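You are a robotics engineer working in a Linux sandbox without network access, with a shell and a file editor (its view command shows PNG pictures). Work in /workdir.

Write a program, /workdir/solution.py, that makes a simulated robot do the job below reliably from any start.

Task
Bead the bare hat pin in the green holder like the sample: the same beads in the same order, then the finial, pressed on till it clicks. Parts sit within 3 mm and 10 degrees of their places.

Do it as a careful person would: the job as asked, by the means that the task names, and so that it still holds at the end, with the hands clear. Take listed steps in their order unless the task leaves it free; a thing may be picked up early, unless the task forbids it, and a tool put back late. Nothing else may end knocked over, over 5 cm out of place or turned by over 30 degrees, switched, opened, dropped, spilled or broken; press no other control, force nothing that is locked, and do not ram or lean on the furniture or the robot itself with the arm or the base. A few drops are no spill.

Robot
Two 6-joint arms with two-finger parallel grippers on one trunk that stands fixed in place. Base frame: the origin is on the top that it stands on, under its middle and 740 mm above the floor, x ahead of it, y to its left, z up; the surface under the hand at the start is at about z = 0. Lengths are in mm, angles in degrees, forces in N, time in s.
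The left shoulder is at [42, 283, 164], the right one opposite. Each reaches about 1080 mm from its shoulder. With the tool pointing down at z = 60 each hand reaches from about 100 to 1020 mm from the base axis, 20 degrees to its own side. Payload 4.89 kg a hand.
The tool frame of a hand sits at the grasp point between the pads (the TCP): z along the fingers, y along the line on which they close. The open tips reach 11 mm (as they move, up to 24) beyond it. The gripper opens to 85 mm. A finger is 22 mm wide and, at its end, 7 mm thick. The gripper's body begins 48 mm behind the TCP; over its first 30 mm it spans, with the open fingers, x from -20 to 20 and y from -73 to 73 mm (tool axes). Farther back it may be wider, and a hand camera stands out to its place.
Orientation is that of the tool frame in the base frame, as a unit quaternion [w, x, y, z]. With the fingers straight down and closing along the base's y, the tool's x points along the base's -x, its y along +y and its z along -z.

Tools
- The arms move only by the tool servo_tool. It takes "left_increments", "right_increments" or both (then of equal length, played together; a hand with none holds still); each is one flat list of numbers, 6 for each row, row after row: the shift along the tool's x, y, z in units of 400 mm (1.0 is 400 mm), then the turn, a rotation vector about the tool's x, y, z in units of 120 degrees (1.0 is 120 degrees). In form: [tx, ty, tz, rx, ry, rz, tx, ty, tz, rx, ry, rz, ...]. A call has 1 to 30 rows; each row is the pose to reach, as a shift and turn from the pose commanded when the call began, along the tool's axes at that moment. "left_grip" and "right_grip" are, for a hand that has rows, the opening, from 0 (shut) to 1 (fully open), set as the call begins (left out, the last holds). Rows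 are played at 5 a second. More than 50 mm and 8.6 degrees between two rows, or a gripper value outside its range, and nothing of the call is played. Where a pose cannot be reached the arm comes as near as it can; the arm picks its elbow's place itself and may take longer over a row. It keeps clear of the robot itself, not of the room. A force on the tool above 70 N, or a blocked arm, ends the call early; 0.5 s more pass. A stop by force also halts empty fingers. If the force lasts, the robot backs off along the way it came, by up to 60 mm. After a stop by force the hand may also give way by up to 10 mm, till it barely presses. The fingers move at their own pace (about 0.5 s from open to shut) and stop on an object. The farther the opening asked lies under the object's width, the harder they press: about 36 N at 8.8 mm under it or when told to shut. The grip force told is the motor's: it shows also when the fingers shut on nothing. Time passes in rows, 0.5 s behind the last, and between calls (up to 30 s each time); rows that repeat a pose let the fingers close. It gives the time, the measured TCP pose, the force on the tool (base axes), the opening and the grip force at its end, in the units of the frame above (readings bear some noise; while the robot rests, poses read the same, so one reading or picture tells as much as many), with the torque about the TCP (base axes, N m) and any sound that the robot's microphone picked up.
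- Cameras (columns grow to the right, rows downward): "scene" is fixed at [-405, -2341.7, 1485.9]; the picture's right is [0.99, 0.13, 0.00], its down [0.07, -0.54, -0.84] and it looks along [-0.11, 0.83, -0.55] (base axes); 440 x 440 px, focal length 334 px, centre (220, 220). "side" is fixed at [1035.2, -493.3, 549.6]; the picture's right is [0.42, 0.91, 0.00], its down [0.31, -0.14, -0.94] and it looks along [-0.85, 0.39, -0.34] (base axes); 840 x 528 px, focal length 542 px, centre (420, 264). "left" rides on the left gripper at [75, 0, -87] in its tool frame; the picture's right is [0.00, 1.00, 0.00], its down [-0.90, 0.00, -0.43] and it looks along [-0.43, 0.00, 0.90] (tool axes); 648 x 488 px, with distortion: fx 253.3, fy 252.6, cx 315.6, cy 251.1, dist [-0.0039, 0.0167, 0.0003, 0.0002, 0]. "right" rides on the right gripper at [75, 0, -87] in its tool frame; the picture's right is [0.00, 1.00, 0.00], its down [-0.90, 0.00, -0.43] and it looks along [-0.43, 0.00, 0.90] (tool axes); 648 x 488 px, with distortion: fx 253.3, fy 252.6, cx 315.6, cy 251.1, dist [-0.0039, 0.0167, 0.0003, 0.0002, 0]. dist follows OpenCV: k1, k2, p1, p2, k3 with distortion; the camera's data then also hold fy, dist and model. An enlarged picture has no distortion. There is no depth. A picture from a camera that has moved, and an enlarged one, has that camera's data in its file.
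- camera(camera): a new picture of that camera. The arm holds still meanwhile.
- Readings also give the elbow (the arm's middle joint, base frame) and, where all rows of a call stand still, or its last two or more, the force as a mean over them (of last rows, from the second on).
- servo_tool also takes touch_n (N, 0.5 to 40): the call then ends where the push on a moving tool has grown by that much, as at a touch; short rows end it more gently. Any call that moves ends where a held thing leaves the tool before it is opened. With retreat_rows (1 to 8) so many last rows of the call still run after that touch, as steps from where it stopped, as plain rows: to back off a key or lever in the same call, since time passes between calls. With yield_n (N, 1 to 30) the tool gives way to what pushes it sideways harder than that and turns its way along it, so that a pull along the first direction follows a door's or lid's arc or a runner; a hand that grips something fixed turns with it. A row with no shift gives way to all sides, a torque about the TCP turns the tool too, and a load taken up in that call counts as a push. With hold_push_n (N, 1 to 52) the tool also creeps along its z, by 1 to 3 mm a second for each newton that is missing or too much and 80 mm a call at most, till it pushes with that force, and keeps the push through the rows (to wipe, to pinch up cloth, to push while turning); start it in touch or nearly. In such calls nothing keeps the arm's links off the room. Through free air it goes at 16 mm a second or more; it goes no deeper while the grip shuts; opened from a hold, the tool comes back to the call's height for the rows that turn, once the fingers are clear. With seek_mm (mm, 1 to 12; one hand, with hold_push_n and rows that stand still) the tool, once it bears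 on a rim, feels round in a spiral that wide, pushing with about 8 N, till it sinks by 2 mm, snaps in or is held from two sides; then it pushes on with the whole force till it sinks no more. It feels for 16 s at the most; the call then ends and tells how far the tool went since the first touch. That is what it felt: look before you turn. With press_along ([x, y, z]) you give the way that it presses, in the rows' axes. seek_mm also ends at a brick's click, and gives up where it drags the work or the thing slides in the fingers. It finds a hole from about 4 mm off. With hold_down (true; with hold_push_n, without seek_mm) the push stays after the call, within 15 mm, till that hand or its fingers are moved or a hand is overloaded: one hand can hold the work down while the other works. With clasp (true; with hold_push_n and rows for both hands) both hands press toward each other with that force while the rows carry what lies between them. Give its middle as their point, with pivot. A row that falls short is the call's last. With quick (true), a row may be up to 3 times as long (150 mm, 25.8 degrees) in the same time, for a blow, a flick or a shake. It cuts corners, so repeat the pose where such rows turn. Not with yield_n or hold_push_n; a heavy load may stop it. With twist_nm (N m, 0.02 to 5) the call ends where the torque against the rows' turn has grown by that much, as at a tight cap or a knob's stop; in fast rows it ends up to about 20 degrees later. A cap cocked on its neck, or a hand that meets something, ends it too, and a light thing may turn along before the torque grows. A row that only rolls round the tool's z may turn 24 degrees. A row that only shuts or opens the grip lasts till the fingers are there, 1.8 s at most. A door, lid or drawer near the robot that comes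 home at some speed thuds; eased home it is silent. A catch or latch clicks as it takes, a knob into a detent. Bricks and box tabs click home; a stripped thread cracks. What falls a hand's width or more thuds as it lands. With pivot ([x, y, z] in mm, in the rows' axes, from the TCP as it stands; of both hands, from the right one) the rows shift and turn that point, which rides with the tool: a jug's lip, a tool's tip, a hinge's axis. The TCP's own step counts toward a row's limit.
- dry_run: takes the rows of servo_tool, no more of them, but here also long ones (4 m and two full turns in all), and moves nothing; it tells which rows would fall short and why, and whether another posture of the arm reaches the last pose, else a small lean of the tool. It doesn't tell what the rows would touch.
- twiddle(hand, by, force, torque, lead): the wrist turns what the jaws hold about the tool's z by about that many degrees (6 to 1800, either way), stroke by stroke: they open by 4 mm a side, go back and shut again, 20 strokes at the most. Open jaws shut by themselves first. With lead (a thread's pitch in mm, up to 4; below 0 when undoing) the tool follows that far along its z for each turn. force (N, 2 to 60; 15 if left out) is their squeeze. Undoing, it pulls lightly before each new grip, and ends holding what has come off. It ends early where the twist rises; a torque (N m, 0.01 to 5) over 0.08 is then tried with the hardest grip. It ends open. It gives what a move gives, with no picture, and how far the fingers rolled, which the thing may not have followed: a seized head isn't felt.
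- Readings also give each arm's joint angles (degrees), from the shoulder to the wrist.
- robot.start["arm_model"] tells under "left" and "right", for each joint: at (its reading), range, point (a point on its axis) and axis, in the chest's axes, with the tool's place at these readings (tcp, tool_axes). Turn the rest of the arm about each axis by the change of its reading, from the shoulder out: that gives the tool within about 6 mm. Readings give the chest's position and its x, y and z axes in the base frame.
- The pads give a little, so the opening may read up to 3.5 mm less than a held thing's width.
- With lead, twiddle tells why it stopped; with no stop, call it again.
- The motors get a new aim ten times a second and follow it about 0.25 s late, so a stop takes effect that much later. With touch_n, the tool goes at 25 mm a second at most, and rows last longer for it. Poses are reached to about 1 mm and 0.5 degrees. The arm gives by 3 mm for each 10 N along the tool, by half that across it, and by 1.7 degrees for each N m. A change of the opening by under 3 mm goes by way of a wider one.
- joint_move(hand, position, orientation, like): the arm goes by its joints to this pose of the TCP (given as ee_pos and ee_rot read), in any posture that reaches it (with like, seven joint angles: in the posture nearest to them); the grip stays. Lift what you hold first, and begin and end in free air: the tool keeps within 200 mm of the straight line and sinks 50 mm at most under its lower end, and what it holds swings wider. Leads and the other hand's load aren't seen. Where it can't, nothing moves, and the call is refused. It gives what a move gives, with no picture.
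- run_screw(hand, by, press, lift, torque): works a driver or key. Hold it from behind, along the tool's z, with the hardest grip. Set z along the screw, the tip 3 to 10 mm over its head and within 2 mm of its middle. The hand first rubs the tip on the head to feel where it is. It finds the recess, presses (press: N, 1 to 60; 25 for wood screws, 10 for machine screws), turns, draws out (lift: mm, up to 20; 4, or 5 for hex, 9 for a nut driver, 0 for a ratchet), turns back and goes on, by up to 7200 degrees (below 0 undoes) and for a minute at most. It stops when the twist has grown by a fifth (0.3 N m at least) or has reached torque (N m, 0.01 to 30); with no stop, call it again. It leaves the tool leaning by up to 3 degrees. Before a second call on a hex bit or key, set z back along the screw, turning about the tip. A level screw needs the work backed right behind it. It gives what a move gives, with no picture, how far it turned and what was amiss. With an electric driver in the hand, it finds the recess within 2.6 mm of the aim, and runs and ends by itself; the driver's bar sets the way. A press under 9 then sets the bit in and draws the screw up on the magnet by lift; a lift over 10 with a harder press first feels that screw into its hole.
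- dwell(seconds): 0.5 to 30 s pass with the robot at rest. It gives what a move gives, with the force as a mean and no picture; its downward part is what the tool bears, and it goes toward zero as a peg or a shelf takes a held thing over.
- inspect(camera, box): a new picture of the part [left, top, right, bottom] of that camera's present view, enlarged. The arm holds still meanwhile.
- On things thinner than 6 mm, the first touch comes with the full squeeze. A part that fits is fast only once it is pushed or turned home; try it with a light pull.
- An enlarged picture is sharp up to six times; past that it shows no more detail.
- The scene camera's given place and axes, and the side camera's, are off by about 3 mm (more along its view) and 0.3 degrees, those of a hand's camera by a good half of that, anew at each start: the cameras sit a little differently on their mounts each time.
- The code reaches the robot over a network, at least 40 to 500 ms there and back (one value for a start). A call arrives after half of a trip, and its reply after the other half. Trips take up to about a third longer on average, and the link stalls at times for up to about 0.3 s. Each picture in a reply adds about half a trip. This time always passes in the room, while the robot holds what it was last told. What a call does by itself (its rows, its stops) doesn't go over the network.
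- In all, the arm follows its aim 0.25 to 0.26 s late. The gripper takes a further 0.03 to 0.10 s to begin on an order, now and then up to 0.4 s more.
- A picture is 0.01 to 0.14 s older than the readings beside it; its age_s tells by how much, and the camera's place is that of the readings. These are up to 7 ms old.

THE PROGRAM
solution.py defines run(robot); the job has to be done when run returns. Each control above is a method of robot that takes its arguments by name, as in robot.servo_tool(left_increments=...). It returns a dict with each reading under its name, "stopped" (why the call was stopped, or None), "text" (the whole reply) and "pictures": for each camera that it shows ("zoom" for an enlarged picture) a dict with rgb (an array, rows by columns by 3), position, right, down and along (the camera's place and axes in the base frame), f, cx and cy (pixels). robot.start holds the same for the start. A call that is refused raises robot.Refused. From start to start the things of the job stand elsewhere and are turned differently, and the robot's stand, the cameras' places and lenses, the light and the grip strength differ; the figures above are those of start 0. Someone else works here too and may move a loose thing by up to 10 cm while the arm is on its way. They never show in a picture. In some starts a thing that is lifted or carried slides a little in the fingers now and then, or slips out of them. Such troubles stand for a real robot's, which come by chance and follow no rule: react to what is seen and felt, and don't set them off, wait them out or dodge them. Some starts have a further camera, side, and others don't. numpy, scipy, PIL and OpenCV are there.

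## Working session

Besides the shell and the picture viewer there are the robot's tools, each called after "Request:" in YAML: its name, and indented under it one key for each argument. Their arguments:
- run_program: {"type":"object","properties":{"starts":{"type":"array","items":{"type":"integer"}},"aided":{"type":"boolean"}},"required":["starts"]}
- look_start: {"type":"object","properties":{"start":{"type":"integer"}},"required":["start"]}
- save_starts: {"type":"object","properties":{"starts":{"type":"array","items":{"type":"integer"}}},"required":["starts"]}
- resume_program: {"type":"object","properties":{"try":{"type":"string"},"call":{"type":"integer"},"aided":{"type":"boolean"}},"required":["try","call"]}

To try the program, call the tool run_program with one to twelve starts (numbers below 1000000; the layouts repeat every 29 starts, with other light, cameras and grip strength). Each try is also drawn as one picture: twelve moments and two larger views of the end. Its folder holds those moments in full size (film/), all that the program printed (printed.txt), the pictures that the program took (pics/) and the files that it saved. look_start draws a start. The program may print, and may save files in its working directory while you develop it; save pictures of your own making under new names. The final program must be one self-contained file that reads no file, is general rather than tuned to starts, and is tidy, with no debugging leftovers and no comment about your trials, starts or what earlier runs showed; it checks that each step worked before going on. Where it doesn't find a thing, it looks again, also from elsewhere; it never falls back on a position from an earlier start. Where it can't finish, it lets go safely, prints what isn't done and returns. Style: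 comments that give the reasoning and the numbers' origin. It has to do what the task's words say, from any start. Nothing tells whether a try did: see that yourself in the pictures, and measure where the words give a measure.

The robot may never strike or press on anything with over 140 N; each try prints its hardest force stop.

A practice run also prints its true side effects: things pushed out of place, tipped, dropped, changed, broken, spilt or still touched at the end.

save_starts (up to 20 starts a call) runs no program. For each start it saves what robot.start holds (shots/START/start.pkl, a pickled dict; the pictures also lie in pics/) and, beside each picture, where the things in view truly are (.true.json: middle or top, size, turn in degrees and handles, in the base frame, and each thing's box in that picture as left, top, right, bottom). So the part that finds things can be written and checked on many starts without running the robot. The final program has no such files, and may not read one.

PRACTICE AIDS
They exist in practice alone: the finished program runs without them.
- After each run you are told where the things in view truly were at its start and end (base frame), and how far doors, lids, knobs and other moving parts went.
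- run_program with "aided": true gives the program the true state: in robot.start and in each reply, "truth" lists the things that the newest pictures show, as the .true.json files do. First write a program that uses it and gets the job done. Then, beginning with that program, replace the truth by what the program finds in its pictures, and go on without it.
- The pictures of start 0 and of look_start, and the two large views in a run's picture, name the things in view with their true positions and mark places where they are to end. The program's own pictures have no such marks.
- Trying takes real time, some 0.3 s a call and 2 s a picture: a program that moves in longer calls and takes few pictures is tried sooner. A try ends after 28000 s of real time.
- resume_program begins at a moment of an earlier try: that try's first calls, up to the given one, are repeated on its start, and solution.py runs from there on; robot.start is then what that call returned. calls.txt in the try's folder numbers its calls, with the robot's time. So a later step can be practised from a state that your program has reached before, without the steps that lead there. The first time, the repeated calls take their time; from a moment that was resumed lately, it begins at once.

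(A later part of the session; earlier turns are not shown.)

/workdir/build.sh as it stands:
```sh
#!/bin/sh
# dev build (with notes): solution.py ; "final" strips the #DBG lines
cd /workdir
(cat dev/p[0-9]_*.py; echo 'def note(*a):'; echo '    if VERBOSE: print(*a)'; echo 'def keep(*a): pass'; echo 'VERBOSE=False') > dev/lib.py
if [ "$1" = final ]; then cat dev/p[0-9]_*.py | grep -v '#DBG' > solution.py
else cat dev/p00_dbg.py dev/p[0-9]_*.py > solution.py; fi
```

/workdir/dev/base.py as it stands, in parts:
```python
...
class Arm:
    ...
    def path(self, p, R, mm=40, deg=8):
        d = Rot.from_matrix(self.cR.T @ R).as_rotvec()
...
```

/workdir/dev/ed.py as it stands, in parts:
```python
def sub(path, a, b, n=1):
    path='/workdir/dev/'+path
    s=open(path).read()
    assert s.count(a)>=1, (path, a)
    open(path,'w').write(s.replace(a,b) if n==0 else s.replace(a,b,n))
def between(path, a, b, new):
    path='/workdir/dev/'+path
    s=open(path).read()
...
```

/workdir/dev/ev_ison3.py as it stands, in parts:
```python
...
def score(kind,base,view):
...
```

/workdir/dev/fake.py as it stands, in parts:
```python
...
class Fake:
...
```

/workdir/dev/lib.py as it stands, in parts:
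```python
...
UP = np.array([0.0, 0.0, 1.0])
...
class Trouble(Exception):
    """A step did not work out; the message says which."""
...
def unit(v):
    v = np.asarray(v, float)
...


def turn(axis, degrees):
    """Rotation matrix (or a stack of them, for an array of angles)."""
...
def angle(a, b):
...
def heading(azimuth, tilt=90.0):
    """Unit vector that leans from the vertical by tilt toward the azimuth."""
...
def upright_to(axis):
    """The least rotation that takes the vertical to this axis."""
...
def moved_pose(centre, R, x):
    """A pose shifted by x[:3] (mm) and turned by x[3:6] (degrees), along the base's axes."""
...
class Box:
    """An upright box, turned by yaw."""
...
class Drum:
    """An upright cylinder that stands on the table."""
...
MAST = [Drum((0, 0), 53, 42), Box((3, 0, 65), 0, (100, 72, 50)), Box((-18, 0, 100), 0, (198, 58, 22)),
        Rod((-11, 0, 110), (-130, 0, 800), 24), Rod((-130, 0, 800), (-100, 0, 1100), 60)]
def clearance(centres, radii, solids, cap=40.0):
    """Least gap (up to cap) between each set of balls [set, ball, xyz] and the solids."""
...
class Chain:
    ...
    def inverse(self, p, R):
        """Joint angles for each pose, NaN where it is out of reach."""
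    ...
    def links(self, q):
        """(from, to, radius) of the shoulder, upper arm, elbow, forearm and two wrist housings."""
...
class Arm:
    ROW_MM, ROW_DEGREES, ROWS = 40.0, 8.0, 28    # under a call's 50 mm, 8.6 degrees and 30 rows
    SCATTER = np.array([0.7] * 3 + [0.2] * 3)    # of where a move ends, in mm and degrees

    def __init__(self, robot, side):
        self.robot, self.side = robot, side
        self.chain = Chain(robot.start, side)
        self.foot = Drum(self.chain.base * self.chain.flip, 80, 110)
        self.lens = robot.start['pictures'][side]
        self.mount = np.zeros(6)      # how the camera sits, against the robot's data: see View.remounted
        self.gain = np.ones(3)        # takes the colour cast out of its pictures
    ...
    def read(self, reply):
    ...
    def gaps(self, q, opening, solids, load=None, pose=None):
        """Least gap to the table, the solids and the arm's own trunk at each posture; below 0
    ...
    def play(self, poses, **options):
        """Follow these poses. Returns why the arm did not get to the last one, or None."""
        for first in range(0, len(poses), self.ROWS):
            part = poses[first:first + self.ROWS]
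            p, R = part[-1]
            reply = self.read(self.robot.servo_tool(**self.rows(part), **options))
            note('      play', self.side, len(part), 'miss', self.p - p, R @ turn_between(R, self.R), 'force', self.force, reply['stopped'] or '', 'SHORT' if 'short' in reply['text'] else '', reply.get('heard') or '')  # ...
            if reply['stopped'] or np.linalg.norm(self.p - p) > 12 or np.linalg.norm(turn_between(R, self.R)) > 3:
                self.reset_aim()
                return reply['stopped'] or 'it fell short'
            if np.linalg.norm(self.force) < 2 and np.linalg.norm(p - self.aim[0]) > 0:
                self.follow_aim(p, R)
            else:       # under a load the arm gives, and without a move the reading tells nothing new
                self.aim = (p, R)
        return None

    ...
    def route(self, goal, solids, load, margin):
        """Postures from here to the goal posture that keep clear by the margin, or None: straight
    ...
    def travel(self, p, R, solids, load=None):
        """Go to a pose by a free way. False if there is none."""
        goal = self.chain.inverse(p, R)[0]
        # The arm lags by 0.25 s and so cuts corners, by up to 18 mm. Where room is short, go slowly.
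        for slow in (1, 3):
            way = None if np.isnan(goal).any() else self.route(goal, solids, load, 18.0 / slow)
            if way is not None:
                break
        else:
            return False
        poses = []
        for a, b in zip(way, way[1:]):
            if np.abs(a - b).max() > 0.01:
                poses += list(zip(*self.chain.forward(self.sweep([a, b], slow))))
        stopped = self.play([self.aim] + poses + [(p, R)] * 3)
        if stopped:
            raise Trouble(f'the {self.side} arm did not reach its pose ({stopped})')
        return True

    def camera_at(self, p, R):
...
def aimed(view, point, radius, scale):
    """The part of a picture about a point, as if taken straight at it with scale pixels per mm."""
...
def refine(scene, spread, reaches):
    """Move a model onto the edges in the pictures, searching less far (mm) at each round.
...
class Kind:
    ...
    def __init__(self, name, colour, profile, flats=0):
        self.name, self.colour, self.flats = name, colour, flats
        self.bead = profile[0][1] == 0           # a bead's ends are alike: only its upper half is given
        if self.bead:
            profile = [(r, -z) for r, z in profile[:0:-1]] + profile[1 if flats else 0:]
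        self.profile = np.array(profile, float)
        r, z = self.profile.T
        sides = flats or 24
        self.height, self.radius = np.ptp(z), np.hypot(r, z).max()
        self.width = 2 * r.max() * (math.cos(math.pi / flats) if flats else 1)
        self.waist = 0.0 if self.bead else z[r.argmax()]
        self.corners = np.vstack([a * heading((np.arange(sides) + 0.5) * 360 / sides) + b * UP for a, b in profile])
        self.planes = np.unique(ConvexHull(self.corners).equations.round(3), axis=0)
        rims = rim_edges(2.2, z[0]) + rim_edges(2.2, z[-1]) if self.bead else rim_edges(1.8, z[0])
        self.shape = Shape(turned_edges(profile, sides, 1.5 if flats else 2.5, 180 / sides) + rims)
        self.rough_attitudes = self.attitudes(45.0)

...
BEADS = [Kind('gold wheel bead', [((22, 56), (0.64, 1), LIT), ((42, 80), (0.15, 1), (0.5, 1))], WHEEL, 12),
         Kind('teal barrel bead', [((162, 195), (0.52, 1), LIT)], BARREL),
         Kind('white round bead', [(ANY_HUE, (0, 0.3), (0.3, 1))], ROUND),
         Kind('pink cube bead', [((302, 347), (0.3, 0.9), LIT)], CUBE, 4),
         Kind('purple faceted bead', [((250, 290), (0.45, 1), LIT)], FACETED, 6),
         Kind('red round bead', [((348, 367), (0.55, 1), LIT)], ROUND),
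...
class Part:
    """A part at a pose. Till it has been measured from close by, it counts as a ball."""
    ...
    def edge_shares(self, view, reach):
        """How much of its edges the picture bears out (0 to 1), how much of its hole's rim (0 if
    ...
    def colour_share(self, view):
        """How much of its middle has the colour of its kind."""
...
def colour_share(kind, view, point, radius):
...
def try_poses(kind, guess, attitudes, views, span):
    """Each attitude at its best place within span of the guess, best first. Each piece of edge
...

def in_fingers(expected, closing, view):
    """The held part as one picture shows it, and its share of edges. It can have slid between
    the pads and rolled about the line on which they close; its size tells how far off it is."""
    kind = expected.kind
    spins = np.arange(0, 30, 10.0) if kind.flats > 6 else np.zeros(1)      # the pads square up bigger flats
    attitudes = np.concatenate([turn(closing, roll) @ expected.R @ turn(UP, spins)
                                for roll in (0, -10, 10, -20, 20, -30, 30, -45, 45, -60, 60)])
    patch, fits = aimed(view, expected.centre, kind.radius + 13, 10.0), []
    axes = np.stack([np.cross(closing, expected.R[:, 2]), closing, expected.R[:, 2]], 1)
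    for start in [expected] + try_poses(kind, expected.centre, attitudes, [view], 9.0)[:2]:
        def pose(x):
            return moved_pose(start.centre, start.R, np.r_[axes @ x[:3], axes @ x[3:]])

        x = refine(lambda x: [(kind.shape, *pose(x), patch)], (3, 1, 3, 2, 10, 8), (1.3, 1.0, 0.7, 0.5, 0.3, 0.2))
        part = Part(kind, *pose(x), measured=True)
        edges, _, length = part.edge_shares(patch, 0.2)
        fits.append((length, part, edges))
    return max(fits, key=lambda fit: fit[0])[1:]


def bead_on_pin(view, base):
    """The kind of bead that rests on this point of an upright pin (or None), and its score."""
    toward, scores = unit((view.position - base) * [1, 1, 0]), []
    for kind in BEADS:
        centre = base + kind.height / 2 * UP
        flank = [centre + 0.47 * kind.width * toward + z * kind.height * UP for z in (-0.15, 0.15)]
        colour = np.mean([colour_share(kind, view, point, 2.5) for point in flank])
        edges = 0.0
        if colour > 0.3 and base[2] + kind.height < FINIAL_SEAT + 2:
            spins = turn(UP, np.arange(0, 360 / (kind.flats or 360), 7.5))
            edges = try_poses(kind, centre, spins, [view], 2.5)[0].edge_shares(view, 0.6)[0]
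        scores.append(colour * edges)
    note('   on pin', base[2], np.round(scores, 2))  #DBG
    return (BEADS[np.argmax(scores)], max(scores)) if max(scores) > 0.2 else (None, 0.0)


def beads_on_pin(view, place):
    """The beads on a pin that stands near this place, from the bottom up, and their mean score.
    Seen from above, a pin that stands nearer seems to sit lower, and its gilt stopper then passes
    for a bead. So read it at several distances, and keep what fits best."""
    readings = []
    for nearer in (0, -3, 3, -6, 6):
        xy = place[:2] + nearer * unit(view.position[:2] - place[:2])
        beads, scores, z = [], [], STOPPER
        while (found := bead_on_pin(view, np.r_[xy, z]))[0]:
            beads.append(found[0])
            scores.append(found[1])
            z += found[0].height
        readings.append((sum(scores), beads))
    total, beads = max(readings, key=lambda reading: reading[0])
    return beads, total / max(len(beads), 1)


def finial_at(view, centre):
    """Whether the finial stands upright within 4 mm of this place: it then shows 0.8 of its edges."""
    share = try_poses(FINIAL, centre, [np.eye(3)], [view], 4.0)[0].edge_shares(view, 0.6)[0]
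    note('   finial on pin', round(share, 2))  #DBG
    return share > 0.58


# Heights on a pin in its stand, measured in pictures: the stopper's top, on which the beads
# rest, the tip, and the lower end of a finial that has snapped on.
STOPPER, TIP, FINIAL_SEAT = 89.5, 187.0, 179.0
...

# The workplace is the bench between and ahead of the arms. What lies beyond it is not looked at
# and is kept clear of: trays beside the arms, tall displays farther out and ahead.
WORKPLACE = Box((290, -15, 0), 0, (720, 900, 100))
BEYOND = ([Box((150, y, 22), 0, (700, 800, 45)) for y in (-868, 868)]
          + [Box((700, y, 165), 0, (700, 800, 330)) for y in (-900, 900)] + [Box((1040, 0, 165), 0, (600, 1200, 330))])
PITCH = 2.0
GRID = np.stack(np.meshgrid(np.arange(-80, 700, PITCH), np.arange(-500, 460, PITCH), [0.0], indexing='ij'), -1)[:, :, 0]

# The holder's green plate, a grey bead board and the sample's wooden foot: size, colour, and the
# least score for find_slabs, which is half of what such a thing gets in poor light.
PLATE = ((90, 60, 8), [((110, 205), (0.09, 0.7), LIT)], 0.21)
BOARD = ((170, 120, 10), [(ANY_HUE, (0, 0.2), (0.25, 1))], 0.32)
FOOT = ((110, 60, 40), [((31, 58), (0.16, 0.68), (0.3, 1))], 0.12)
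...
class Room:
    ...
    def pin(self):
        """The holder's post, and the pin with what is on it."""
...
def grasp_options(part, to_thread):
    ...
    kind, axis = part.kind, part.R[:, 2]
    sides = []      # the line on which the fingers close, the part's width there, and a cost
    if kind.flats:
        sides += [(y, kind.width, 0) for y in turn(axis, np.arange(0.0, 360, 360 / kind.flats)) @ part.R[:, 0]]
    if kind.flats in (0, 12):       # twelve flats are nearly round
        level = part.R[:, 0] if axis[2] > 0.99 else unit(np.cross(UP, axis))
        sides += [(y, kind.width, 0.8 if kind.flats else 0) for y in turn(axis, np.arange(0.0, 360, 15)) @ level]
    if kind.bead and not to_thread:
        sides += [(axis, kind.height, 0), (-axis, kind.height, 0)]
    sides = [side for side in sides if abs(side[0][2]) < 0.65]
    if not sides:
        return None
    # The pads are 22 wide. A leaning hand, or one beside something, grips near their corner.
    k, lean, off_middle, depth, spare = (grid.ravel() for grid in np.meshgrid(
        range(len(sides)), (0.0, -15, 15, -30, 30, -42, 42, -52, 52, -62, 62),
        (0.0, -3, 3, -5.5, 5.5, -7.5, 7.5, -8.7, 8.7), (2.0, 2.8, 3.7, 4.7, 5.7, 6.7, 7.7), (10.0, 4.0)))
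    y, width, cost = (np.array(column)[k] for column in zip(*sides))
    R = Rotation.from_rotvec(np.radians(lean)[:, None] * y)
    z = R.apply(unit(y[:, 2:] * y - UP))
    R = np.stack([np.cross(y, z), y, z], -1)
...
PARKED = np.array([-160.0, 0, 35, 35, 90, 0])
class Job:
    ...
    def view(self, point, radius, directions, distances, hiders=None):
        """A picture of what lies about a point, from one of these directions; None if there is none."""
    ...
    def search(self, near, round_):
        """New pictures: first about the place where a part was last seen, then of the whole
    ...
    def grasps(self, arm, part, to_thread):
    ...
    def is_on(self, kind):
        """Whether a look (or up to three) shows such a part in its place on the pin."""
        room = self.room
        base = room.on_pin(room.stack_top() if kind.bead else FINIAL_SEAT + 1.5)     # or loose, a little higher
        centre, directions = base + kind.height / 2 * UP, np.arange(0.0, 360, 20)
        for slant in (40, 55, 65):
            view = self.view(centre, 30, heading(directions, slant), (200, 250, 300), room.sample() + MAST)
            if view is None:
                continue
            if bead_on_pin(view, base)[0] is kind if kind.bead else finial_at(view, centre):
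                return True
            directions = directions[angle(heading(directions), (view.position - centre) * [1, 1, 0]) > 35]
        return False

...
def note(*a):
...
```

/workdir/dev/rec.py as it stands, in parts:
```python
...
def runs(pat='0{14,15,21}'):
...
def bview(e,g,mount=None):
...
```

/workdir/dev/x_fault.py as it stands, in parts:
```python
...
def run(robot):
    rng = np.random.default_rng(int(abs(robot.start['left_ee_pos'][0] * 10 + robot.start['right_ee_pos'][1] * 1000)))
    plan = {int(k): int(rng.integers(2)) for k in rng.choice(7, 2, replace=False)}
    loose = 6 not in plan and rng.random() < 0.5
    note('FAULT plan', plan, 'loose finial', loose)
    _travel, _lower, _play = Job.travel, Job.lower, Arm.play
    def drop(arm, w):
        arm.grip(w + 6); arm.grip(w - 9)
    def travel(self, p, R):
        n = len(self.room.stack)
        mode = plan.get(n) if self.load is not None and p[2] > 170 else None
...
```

View /tmp/m.png

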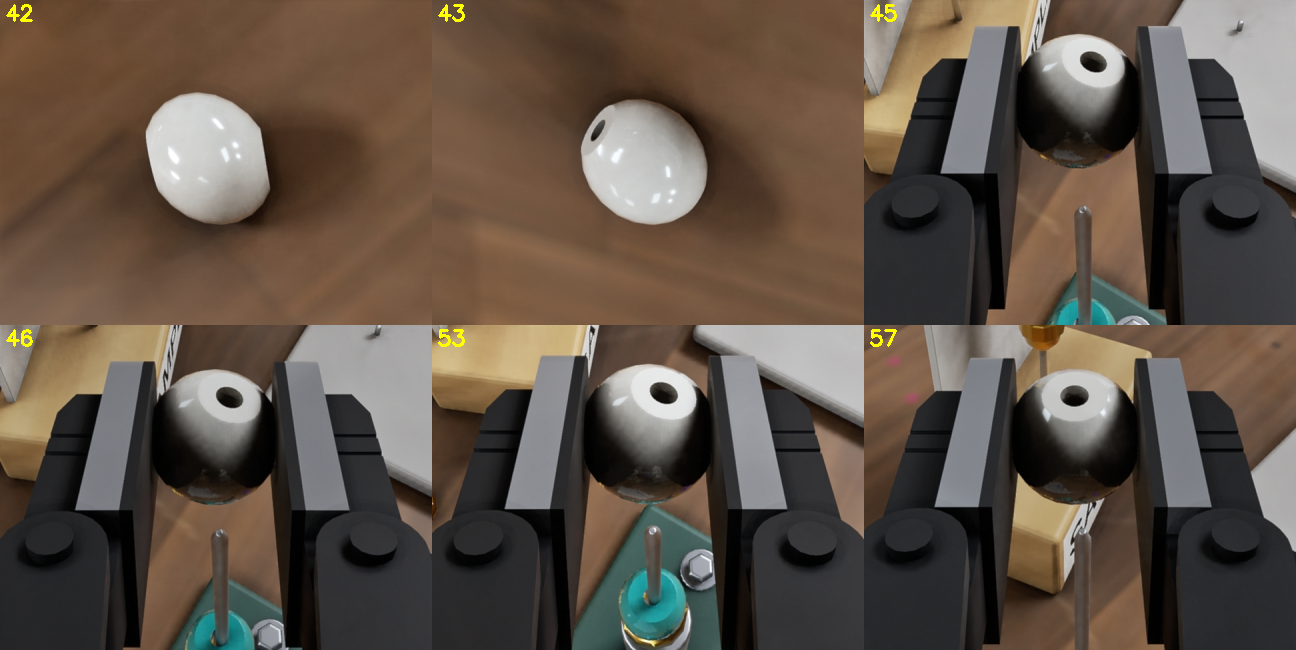

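```bash
cd /workdir/dev; cat ed.py; cat > /tmp/e.py <<'E'
import sys; sys.path.insert(0,'/workdir/dev')
from ed import *
# 1. on-pin check
between('p3_parts.py','def bead_on_pin(view, base):','def beads_on_pin(view, place):','''def shares_on_pin(kind, view, base):
    """For a bead that rests on this point of an upright pin: how much of its flank has its colour
    and, if that is enough to go on, how much of its edges the picture bears out."""
    centre, toward = base + kind.height / 2 * UP, unit((view.position - base) * [1, 1, 0])
    flank = [centre + 0.47 * kind.width * toward + z * kind.height * UP for z in (-0.15, 0.15)]
    colour = np.mean([colour_share(kind, view, point, 2.5) for point in flank])
    if colour < 0.3:
        return colour, 0.0
    spins = turn(UP, np.arange(0, 360 / (kind.flats or 360), 7.5))
    return colour, try_poses(kind, centre, spins, [view], 2.5)[0].edge_shares(view, 0.6)[0]


def bead_on_pin(view, base):
    """The kind of bead that rests on this point of an upright pin (or None), and its score."""
    fitting = [kind for kind in BEADS if base[2] + kind.height < FINIAL_SEAT + 2]
    scores = {kind: np.prod(shares_on_pin(kind, view, base)) for kind in fitting}
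    best = max(fitting, key=scores.get, default=None)
    return (best, scores[best]) if best and scores[best] > 0.2 else (None, 0.0)


''')
between('p3_parts.py','def finial_at(view, centre):','# Heights on a pin in its stand','''def shows_on_pin(kind, view, base):
    """Whether such a part rests on this point of the pin. It then shows 0.65 to 0.9 of its edges;
    what lies below it, like the gilt stopper under a gold bead, accounts for 0.55 at most."""
    if kind.bead:
        share = shares_on_pin(kind, view, base)[1]
    else:
        share = try_poses(kind, base + kind.height / 2 * UP, [np.eye(3)], [view], 4.0)[0].edge_shares(view, 0.6)[0]
    note('   on pin', kind.name, round(share, 2))  #DBG
    return share > 0.6


''')
sub('p6_job.py',"if bead_on_pin(view, base)[0] is kind if kind.bead else finial_at(view, centre):","if shows_on_pin(kind, view, base):")
# 2. keep-out
between('p4_room.py','# The workplace is the bench between','PITCH = 2.0','''# The workplace is the bench between and ahead of the arms. What lies beyond it is not looked at
# and is kept clear of: trays beside the arms, tall displays farther out and ahead, and a tiered
# stand behind the left elbow. The sizes are from pictures of the room, and allow for the robot
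# standing up to 30 mm off and 8 degrees askew.
WORKPLACE = Box((290, -15, 0), 0, (720, 900, 100))
BEYOND = ([Box((150, y, 22), 0, (700, 800, 45)) for y in (-868, 868)]
          + [Box((700, y, 165), 0, (700, 800, 330)) for y in (-900, 900)]
          + [Box((1040, 0, 165), 0, (600, 1200, 330))]
          + [Drum(905 * heading(azimuth), radius, height) for azimuth in (98, 106, 114)
             for radius, height in ((160, 410), (70, 530))])
''')
# 3. round beads
sub('p3_parts.py',"""        self.waist = 0.0 if self.bead else z[r.argmax()]
""","""        self.ball = self.radius < self.width / 2 + 0.5      # it turns any way between the pads
        self.waist = 0.0 if self.bead else z[r.argmax()]
""")
between('p3_parts.py','def in_fingers(expected, closing, view):','        part = Part(kind, *pose(x), measured=True)\n        edges, _, length','''def in_fingers(expected, closing, view):
    """The held part as one picture shows it, and its share of edges. It can have slid between the
    pads and rolled about the line on which they close, and a ball can sit cocked as well. Its
    size tells how far off it is."""
    kind, hole = expected.kind, expected.R[:, 2]
    axes = np.stack([unit(np.cross(closing, hole)), closing, hole], 1)
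    spins = np.arange(0, 30, 10.0) if kind.flats > 6 else np.zeros(1)      # the pads square up bigger flats
    attitudes = np.concatenate([turn(closing, roll) @ turn(axes[:, 0], cock) @ expected.R @ turn(UP, spins)
                                for roll in (0, -10, 10, -20, 20, -30, 30, -45, 45, -60, 60)
                                for cock in ((0, -12, 12, -24, 24) if kind.ball else (0,))])
    patch, fits = aimed(view, expected.centre, kind.radius + 13, 10.0), []
    for start in [expected] + try_poses(kind, expected.centre, attitudes, [view], 9.0)[:2]:
        def pose(x):
            return moved_pose(start.centre, start.R, np.r_[axes @ x[:3], axes @ x[3:]])

        x = refine(lambda x: [(kind.shape, *pose(x), patch)], (3, 1, 3, 8 if kind.ball else 2, 10, 8),
                   (1.3, 1.0, 0.7, 0.5, 0.3, 0.2))
''')
sub('p5_grasp.py',"""        sides += [(axis, kind.height, 0), (-axis, kind.height, 0)]
""","""        sides += [(axis, kind.height, 0), (-axis, kind.height, 0)]
    if kind.ball and not to_thread:
        sides += [(y, kind.width, 0.3) for y in heading(np.arange(0.0, 360, 15))]
""")
# 4. falling short
sub('p1_arm.py',"""        if stopped:
            raise Trouble(f'the {self.side} arm did not reach its pose ({stopped})')
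        return True
""","""        if stopped not in (None, self.SHORT):
            raise Trouble(f'the {self.side} arm was stopped on its way ({stopped})')
        return not stopped
""")
sub('p1_arm.py',"return reply['stopped'] or 'it fell short'","return reply['stopped'] or self.SHORT")
sub('p1_arm.py',"""    SCATTER = np.array""","""    SHORT = 'it fell short'                      # as the robot keeps its own distance from itself
    SCATTER = np.array""")
E
python3 /tmp/e.py; cd ..; ./build.sh; cd dev; python3 -c "
import lib
print([(k.name,k.ball) for k in lib.BEADS+[lib.FINIAL]])"; cat ev_hold.py | head -40; cat e6.py | head -50
```

```text
def sub(path, a, b, n=1):
    path='/workdir/dev/'+path
    s=open(path).read()
    assert s.count(a)>=1, (path, a)
    open(path,'w').write(s.replace(a,b) if n==0 else s.replace(a,b,n))
def between(path, a, b, new):
    path='/workdir/dev/'+path
    s=open(path).read()
    i=s.index(a); j=s.index(b,i+1) if b else len(s)
    open(path,'w').write(s[:i]+new+s[j:])
[('gold wheel bead', np.False_), ('teal barrel bead', np.False_), ('white round bead', np.True_), ('pink cube bead', np.False_), ('purple faceted bead', np.False_), ('red round bead', np.True_), ('orange barrel bead', np.False_), ('blue cube bead', np.False_), ('finial', np.False_)]
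from fake import *
from lib import *
import time
f=Fake(3); job=Job(f); room=job.room
room.tip=np.array([250,-60,187.]); room.plate=Box((250,-60,4),90,PLATE[0]); room.foot=Box((419,-199,20),-90,FOOT[0])
room.boards=[Box((148.07,142.36,5),96,BOARD[0]),Box((241,-272,5),106,BOARD[0])]
room.stack=[BEADS[k] for k in (0,1,2,3)]
room.parts=[Part(BEADS[7],np.array([119,139,18.]),np.eye(3))]
part=Part(BEADS[4],np.array([113,199.5,18.]),turn(UP,-162.),True)
R_,L_=job.arms
def body(arm,p,R,w):
    q=arm.chain.inverse(p,R)
    balls=hand_balls(w); balls=balls[(balls[:,3]>10)|(np.arange(len(balls))%5==0)]
    return [Rod(a[0],b[0],r) for a,b,r in arm.chain.links(q)]+[arm.foot]+[Rod(c,c,r) for c,r in zip(p+balls[:,:3]@R.T,balls[:,3])]
b=room.boards[0]
for A,B in ((R_,L_),(L_,R_)):
  seen=set()
  for g in plan_grasps(A,part,room.solids()+B.solids(PARKED),True):
    if g.R.tobytes() in seen: continue
    seen.add(g.R.tobytes())
    if len(seen)>8: break
    t=time.time()
    solids=[s for s in room.solids() if s is not b]+body(A,g.p,g.R,g.opening)
    spots=np.array([b.centre+b.R@[x,y,5] for x in (-70,-42,-14,14,42,70) for y in (-48,0,48)])
    Rs=np.concatenate([tool_axes(np.arange(-180.,180,20),l) for l in (0.,-25.,25.,-45.,45.)])
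    i,j=[a.ravel() for a in np.mgrid[:len(spots),:len(Rs)]]
    # lowest corner on the spot
    low=(hand_balls(0)[:,:3]@Rs[:,2].T-hand_balls(0)[:,3:]).min(0)
    p=spots[i]-Rs[j][:,:,2]*24; p[:,2]=10-low[j]+12
    gap=B.pose_gaps(p,Rs[j],0,solids)
    ok=gap>8
    print(A.side,round(g.cost,2),g.R[:,2],g.R[:,0],ok.sum(),sorted(set(map(tuple,((spots[i[ok]]-b.centre)@b.R)[:,:2].round().astype(int).tolist()))),round(time.time()-t,1))
print((part.centre-b.centre)@b.R)
def run(robot):
    arm = Arm(robot, 'right')
    R = tool_axes(0.); p = np.array([330., -200, 330])
    arm.move(p, R, rest=4)
    def rep(tag): print(tag, (arm.p - arm.aim[0]).round(2), turn_between(arm.aim[1], arm.R).round(2))
    rep('first')
    for k in range(3): arm.play([arm.aim] * 2); rep('still')
    for size in (0.02, 0.2, 0.6, 2, 6, 20):
        for k in range(6):
            arm.move(arm.aim[0] + np.array([0, 0, -size if size < 5 or k % 2 else size]), R, rest=3); rep(f'z {size}')
    for k in range(8):
        arm.move(arm.aim[0] + np.array([0.3, 0, 0]), R, rest=3); rep('x .3')
    for k in range(8):
        arm.move(arm.aim[0] + np.array([0, 0, -3]), R, step=1.5, rest=2, touch_n=3); rep('touch 3')
    for k in range(6):
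        arm.move(arm.aim[0] + np.array([0, 0, -3]), R, step=1.5, rest=0); rep('norest')
        robot.dwell(seconds=1); arm.play([arm.aim]); rep('   then')
```

```bash
cd /workdir/dev; cat > /tmp/t.py <<'E'
import sys; sys.path.insert(0,'/workdir/dev')
from rec import *
from lib import *
f=Fake(10); arm=Arm(f,'left'); stand=BEYOND[-6:]
print('parked',arm.gaps(PARKED,85,stand),'start',arm.gaps(arm.q,85,stand), 'route', arm.route(PARKED,MAST+BEYOND+[Box((450, 0, 120), 0, (560, 440, 240))],None,18.))
for n,s,d,K in runs():
    L=open(d+'/log.txt').read().split('\n')
    for i,e in enumerate(K):
        if e['side']=='left':
            q=arm.chain.inverse(e['p'],e['R'])
            g=min(clearance((a+np.linspace(0,1,10)[:,None]*(b-a))[None],r,stand,60)[0] for a,b,r in arm.chain.links(q))
            if g<25: print(n,s,s%29,i+1,round(g),[l[:70] for l in L if l.startswith(f'[{i+1} ') and 'play' not in l][:2])
E
python3 /tmp/t.py; grep -h '] grasp left' ../runs/0{14,15,21,22}*/log.txt | wc -l; grep '] grasp left' ../runs/0{14,15,21,22}*/log.txt | cut -c9-130
```

```text
parked [40.] start [40.] route [[  16.5    7.1   85.    92.2   90.    16.5]
 [-160.     0.    35.    35.    90.     0. ]]
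15 32 3 105 -76 []
15 32 3 106 -76 []
23 131 15 104 -75 []
23 131 15 105 -79 []
26
014_start0/log.txt:[99 103s] grasp left gold wheel bead 1.26 z [ 0.  0. -1.] y [ 0.72 -0.69  0.  ] at [ 5.5  -0.   21.38] 
014_start0/log.txt:[111 118s] grasp left finial 0.26 z [ 0.  0. -1.] y [ 0.87 -0.5   0.  ] at [ 0.    0.   13.49] 27.0
014_start4/log.txt:[49 58s] grasp left gold wheel bead 0.87 z [ 0.  0. -1.] y [-0.7   0.71  0.  ] at [ 3.    0.   20.48] 2
014_start4/log.txt:[54 65s] grasp left teal barrel bead 1.35 z [ 0.26 -0.43 -0.87] y [-0.86 -0.52  0.  ] at [ 0.   0.  20.
014_start4/log.txt:[59 70s] grasp left white round bead 0.14 z [ 0.  0. -1.] y [-0.71 -0.71  0.  ] at [ 0.    0.   17.38] 
014_start4/log.txt:[64 77s] grasp left pink cube bead 0.29 z [ 0.  0. -1.] y [-0.68  0.73  0.  ] at [-3.    0.   17.52] 25
014_start4/log.txt:[69 83s] grasp left purple faceted bead 0.52 z [ 0.  0. -1.] y [-0.91  0.42  0.  ] at [ 0.    0.   19.4
014_start4/log.txt:[74 87s] grasp left gold wheel bead 1.21 z [ 0.  0. -1.] y [0.51 0.86 0.  ] at [ 0.    0.   21.38] 27.3
014_start4/log.txt:[86 104s] grasp left finial 0.79 z [ 0.  0. -1.] y [-0.5   0.87  0.  ] at [-3.    0.   13.49] 27.0
015_start50/log.txt:[55 69s] grasp left gold wheel bead 0.83 z [ 0.  0. -1.] y [-0.88 -0.47  0.  ] at [ 0.    0.   20.48] 
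015_start50/log.txt:[60 73s] grasp left finial 0.28 z [ 0.  0. -1.] y [ 0.5  -0.87  0.  ] at [ 0.    0.   13.49] 27.0
021_start66/log.txt:[75 89s] grasp left finial 0.99 z [-0.19 -0.17 -0.97] y [ 0.67 -0.75  0.  ] at [10.5  -0.   18.43] 27.
021_start66/log.txt:[87 99s] grasp left finial 0.96 z [-0.19 -0.17 -0.97] y [ 0.68 -0.74  0.  ] at [10.5  -0.   18.43] 27.
021_start66/log.txt:[99 110s] grasp left finial 0.91 z [-0.19 -0.18 -0.97] y [ 0.68 -0.74 -0.  ] at [10.5  -0.   18.35] 27
021_start66/log.txt:[111 120s] grasp left finial 0.96 z [-0.19 -0.17 -0.97] y [ 0.67 -0.74  0.  ] at [10.5  -0.   18.44] 2
021_start66/log.txt:[123 131s] grasp left finial 0.92 z [-0.18 -0.19 -0.97] y [ 0.72 -0.69 -0.  ] at [10.5  0.  18.4] 27.0
021_start66/log.txt:[135 141s] grasp left finial 0.91 z [-0.21 -0.16 -0.97] y [ 0.6 -0.8  0. ] at [10.5   0.   18.38] 27.0
021_start67/log.txt:[45 69s] grasp left gold wheel bead 1.33 z [ 0.  0. -1.] y [ 0.86 -0.52  0.  ] at [ 0.    0.   21.38] 
021_start67/log.txt:[50 75s] grasp left teal barrel bead 0.87 z [ 0.25  0.43 -0.87] y [ 0.86 -0.51  0.  ] at [-3.  -0.  18
021_start67/log.txt:[55 78s] grasp left white round bead 0.12 z [ 0.  0. -1.] y [1. 0. 0.] at [ 0.    0.   16.38] 30.1
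021_start67/log.txt:[60 85s] grasp left pink cube bead 0.27 z [ 0.  0. -1.] y [ 0.14 -0.99  0.  ] at [ 0.    0.   18.52] 2
021_start67/log.txt:[65 90s] grasp left purple faceted bead 0.55 z [ 0.  0. -1.] y [ 0.31 -0.95  0.  ] at [ 0.    0.   19.
021_start67/log.txt:[70 94s] grasp left gold wheel bead 1.11 z [ 0.  0. -1.] y [-0.06 -1.    0.  ] at [ 0.    0.   21.38] 
021_start67/log.txt:[75 98s] grasp left finial 0.3 z [ 0.  0. -1.] y [-0.25 -0.97  0.  ] at [ 0.    0.   13.49] 27.0
021_start78/log.txt:[81 96s] grasp left gold wheel bead 1.7 z [-0.21 -0.16 -0.97] y [-0.6  0.8  0. ] at [-5.5   0.   22.18
021_start78/log.txt:[87 101s] grasp left finial 0.54 z [ 0.  0. -1.] y [-0.26  0.97  0.  ] at [ 0.    0.   14.49] 27.0
```

```bash
cd /workdir/dev; cat > /tmp/t.py <<'E'
import sys; sys.path.insert(0,'/workdir/dev')
from rec import *
from lib import *
import time
kind=BEADS[2]
for n,s,d,K in runs():
    if n<22: continue
    L=open(d+'/log.txt').read().split('\n'); at=None
    for l in L:
        m=re.search(r'grasp \w+ (.*?) [\d.]+ z .* at \[(.*)\]',l)
        if m: at=np.array(m[2].split(),float) if 'white' in m[1] else None; cnt=0
        m=re.match(r'\[(\d+) .*in hand.*tilt ([\d.]+) edges ([\d.]+)',l)
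        if m and at is not None and cnt<2:
            cnt+=1; e=K[int(m[1])-1]; v=bview(e,e['gain']); t=time.time()
            part,edges=in_fingers(Part(kind,e['p']+e['R']@at,np.eye(3)),e['R'][:,1],v)
            print(s,m[1],'was',m[2],m[3],'now tilt',round(angle(part.R[:,2],UP),1),'cock',round(90-angle(part.R[:,2],e['R'][:,1]),1),round(edges,2),round(time.time()-t,1))
f=Fake(13); job=Job(f); room=job.room
room.tip=np.array([250.5,-10,187.]); room.plate=Box((251.3,-9,4),91,PLATE[0]); room.foot=Box((440,-65,20),235,FOOT[0])
room.boards=[Box((240.4,-208,5),90,BOARD[0]),Box((240.5,190,5),90,BOARD[0])]; room.stack=BEADS[:2]
for az in range(0,360,45):
    part=Part(kind,np.array([254.2,12.4,17.9]),upright_to(heading(az,36)),True)
    print(az,[(lambda g: g and (round(g.cost,2),g.R[:,2],g.R[:,1]))(next(job.grasps(a,part,t),None)) for a in job.arms for t in (True,False)])
E
OMP_NUM_THREADS=1 python3 /tmp/t.py
```

```text
101 41 was 0.8 0.78 now tilt 1.5 cock -1.2 0.81 0.3
103 35 was 0.6 0.83 now tilt 1.3 cock 1.1 0.85 0.3
103 36 was 0.6 0.82 now tilt 0.6 cock 1.1 0.82 0.3
104 33 was 0.9 0.8 now tilt 1.7 cock 1.8 0.83 0.3
106 35 was 0.4 0.83 now tilt 1.6 cock -1.6 0.84 0.3
107 33 was 0.5 0.76 now tilt 2.0 cock -1.9 0.81 0.3
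110 33 was 0.4 0.81 now tilt 0.6 cock -0.4 0.82 0.2
112 33 was 0.5 0.73 now tilt 2.6 cock -2.5 0.8 0.3
113 33 was 0.9 0.65 now tilt 2.5 cock 1.9 0.58 0.3
114 33 was 0.4 0.85 now tilt 0.6 cock 0.0 0.85 0.3
95 33 was 1.6 0.82 now tilt 1.4 cock -0.3 0.82 0.3
96 33 was 1.2 0.78 now tilt 1.6 cock 1.3 0.8 0.3
98 33 was 0.9 0.82 now tilt 1.4 cock -1.5 0.84 0.3
116 51 was 0.4 0.79 now tilt 1.1 cock 0.9 0.82 0.3
117 43 was 9.9 0.75 now tilt 11.0 cock 3.3 0.86 0.3
117 44 was 1.1 0.8 now tilt 2.7 cock 3.3 0.87 0.3
118 44 was 1.0 0.53 now tilt 4.5 cock -4.7 0.74 0.3
120 45 was 3.2 0.59 now tilt 17.5 cock 14.5 0.79 0.3
120 46 was 0.6 0.59 now tilt 19.6 cock 14.6 0.8 0.3
120 57 was 0.1 0.84 now tilt 0.3 cock 0.1 0.82 0.3
121 43 was 0.5 0.81 now tilt 1.1 cock -0.6 0.82 0.3
122 33 was 0.4 0.7 now tilt 2.4 cock -2.1 0.75 0.3
123 43 was 0.3 0.81 now tilt 1.8 cock -1.5 0.85 0.3
128 34 was 0.5 0.8 now tilt 1.1 cock -1.1 0.81 0.3
131 32 was 0.1 0.8 now tilt 1.9 cock 1.8 0.82 0.3
134 33 was 1.4 0.79 now tilt 2.4 cock -1.6 0.83 0.3
0 [None, (np.float64(1.79), array([-0.  , -0.88, -0.47]), array([-1.,  0.,  0.])), None, (np.float64(2.06), array([ 0.  , -0.67, -0.74]), array([1., 0., 0.]))]
45 [None, (np.float64(1.79), array([-0.  , -0.88, -0.47]), array([-1.,  0.,  0.])), None, (np.float64(2.06), array([ 0.  , -0.67, -0.74]), array([1., 0., 0.]))]
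90 [(np.float64(1.57), array([-0.  , -0.88, -0.47]), array([-1.,  0.,  0.])), (np.float64(1.49), array([-0.  , -0.88, -0.47]), array([-1.,  0.,  0.])), (np.float64(1.86), array([-0.  , -0.67, -0.74]), array([-1.,  0.,  0.])), (np.float64(1.76), array([-0.  , -0.67, -0.74]), array([ 1., -0.,  0.]))]
135 [None, (np.float64(1.79), array([-0.  , -0.88, -0.47]), array([-1.,  0.,  0.])), None, (np.float64(2.06), array([ 0.  , -0.67, -0.74]), array([1., 0., 0.]))]
180 [None, (np.float64(1.79), array([-0.  , -0.88, -0.47]), array([-1.,  0.,  0.])), None, (np.float64(2.06), array([ 0.  , -0.67, -0.74]), array([1., 0., 0.]))]
225 [None, (np.float64(1.79), array([-0.  , -0.88, -0.47]), array([-1.,  0.,  0.])), None, (np.float64(2.06), array([ 0.  , -0.67, -0.74]), array([1., 0., 0.]))]
270 [(np.float64(2.01), array([-0.  , -0.67, -0.74]), array([-1.,  0.,  0.])), (np.float64(1.49), array([-0.  , -0.88, -0.47]), array([-1.,  0.,  0.])), (np.float64(2.18), array([-0.  , -0.67, -0.74]), array([-1.,  0.,  0.])), (np.float64(1.76), array([-0.  , -0.67, -0.74]), array([ 1., -0.,  0.]))]
315 [None, (np.float64(1.79), array([-0.  , -0.88, -0.47]), array([-1.,  0.,  0.])), None, (np.float64(2.06), array([ 0.  , -0.67, -0.74]), array([1., 0., 0.]))]
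```

```bash
cd /workdir/dev; python3 - <<'E'
from ed import *
sub('p3_parts.py','8 if kind.ball else 2','6 if kind.ball else 2')
sub('x_fault.py','rng.choice(7, 2, replace=False)','rng.choice(7, 2, replace=False, p=[.25,.125,.15,.1,.1,.125,.15])')
E
cd ..; ./build.sh; cat dev/x_fault.py >> solution.py; python3 -m py_compile solution.py
```

```text
(no output)
```

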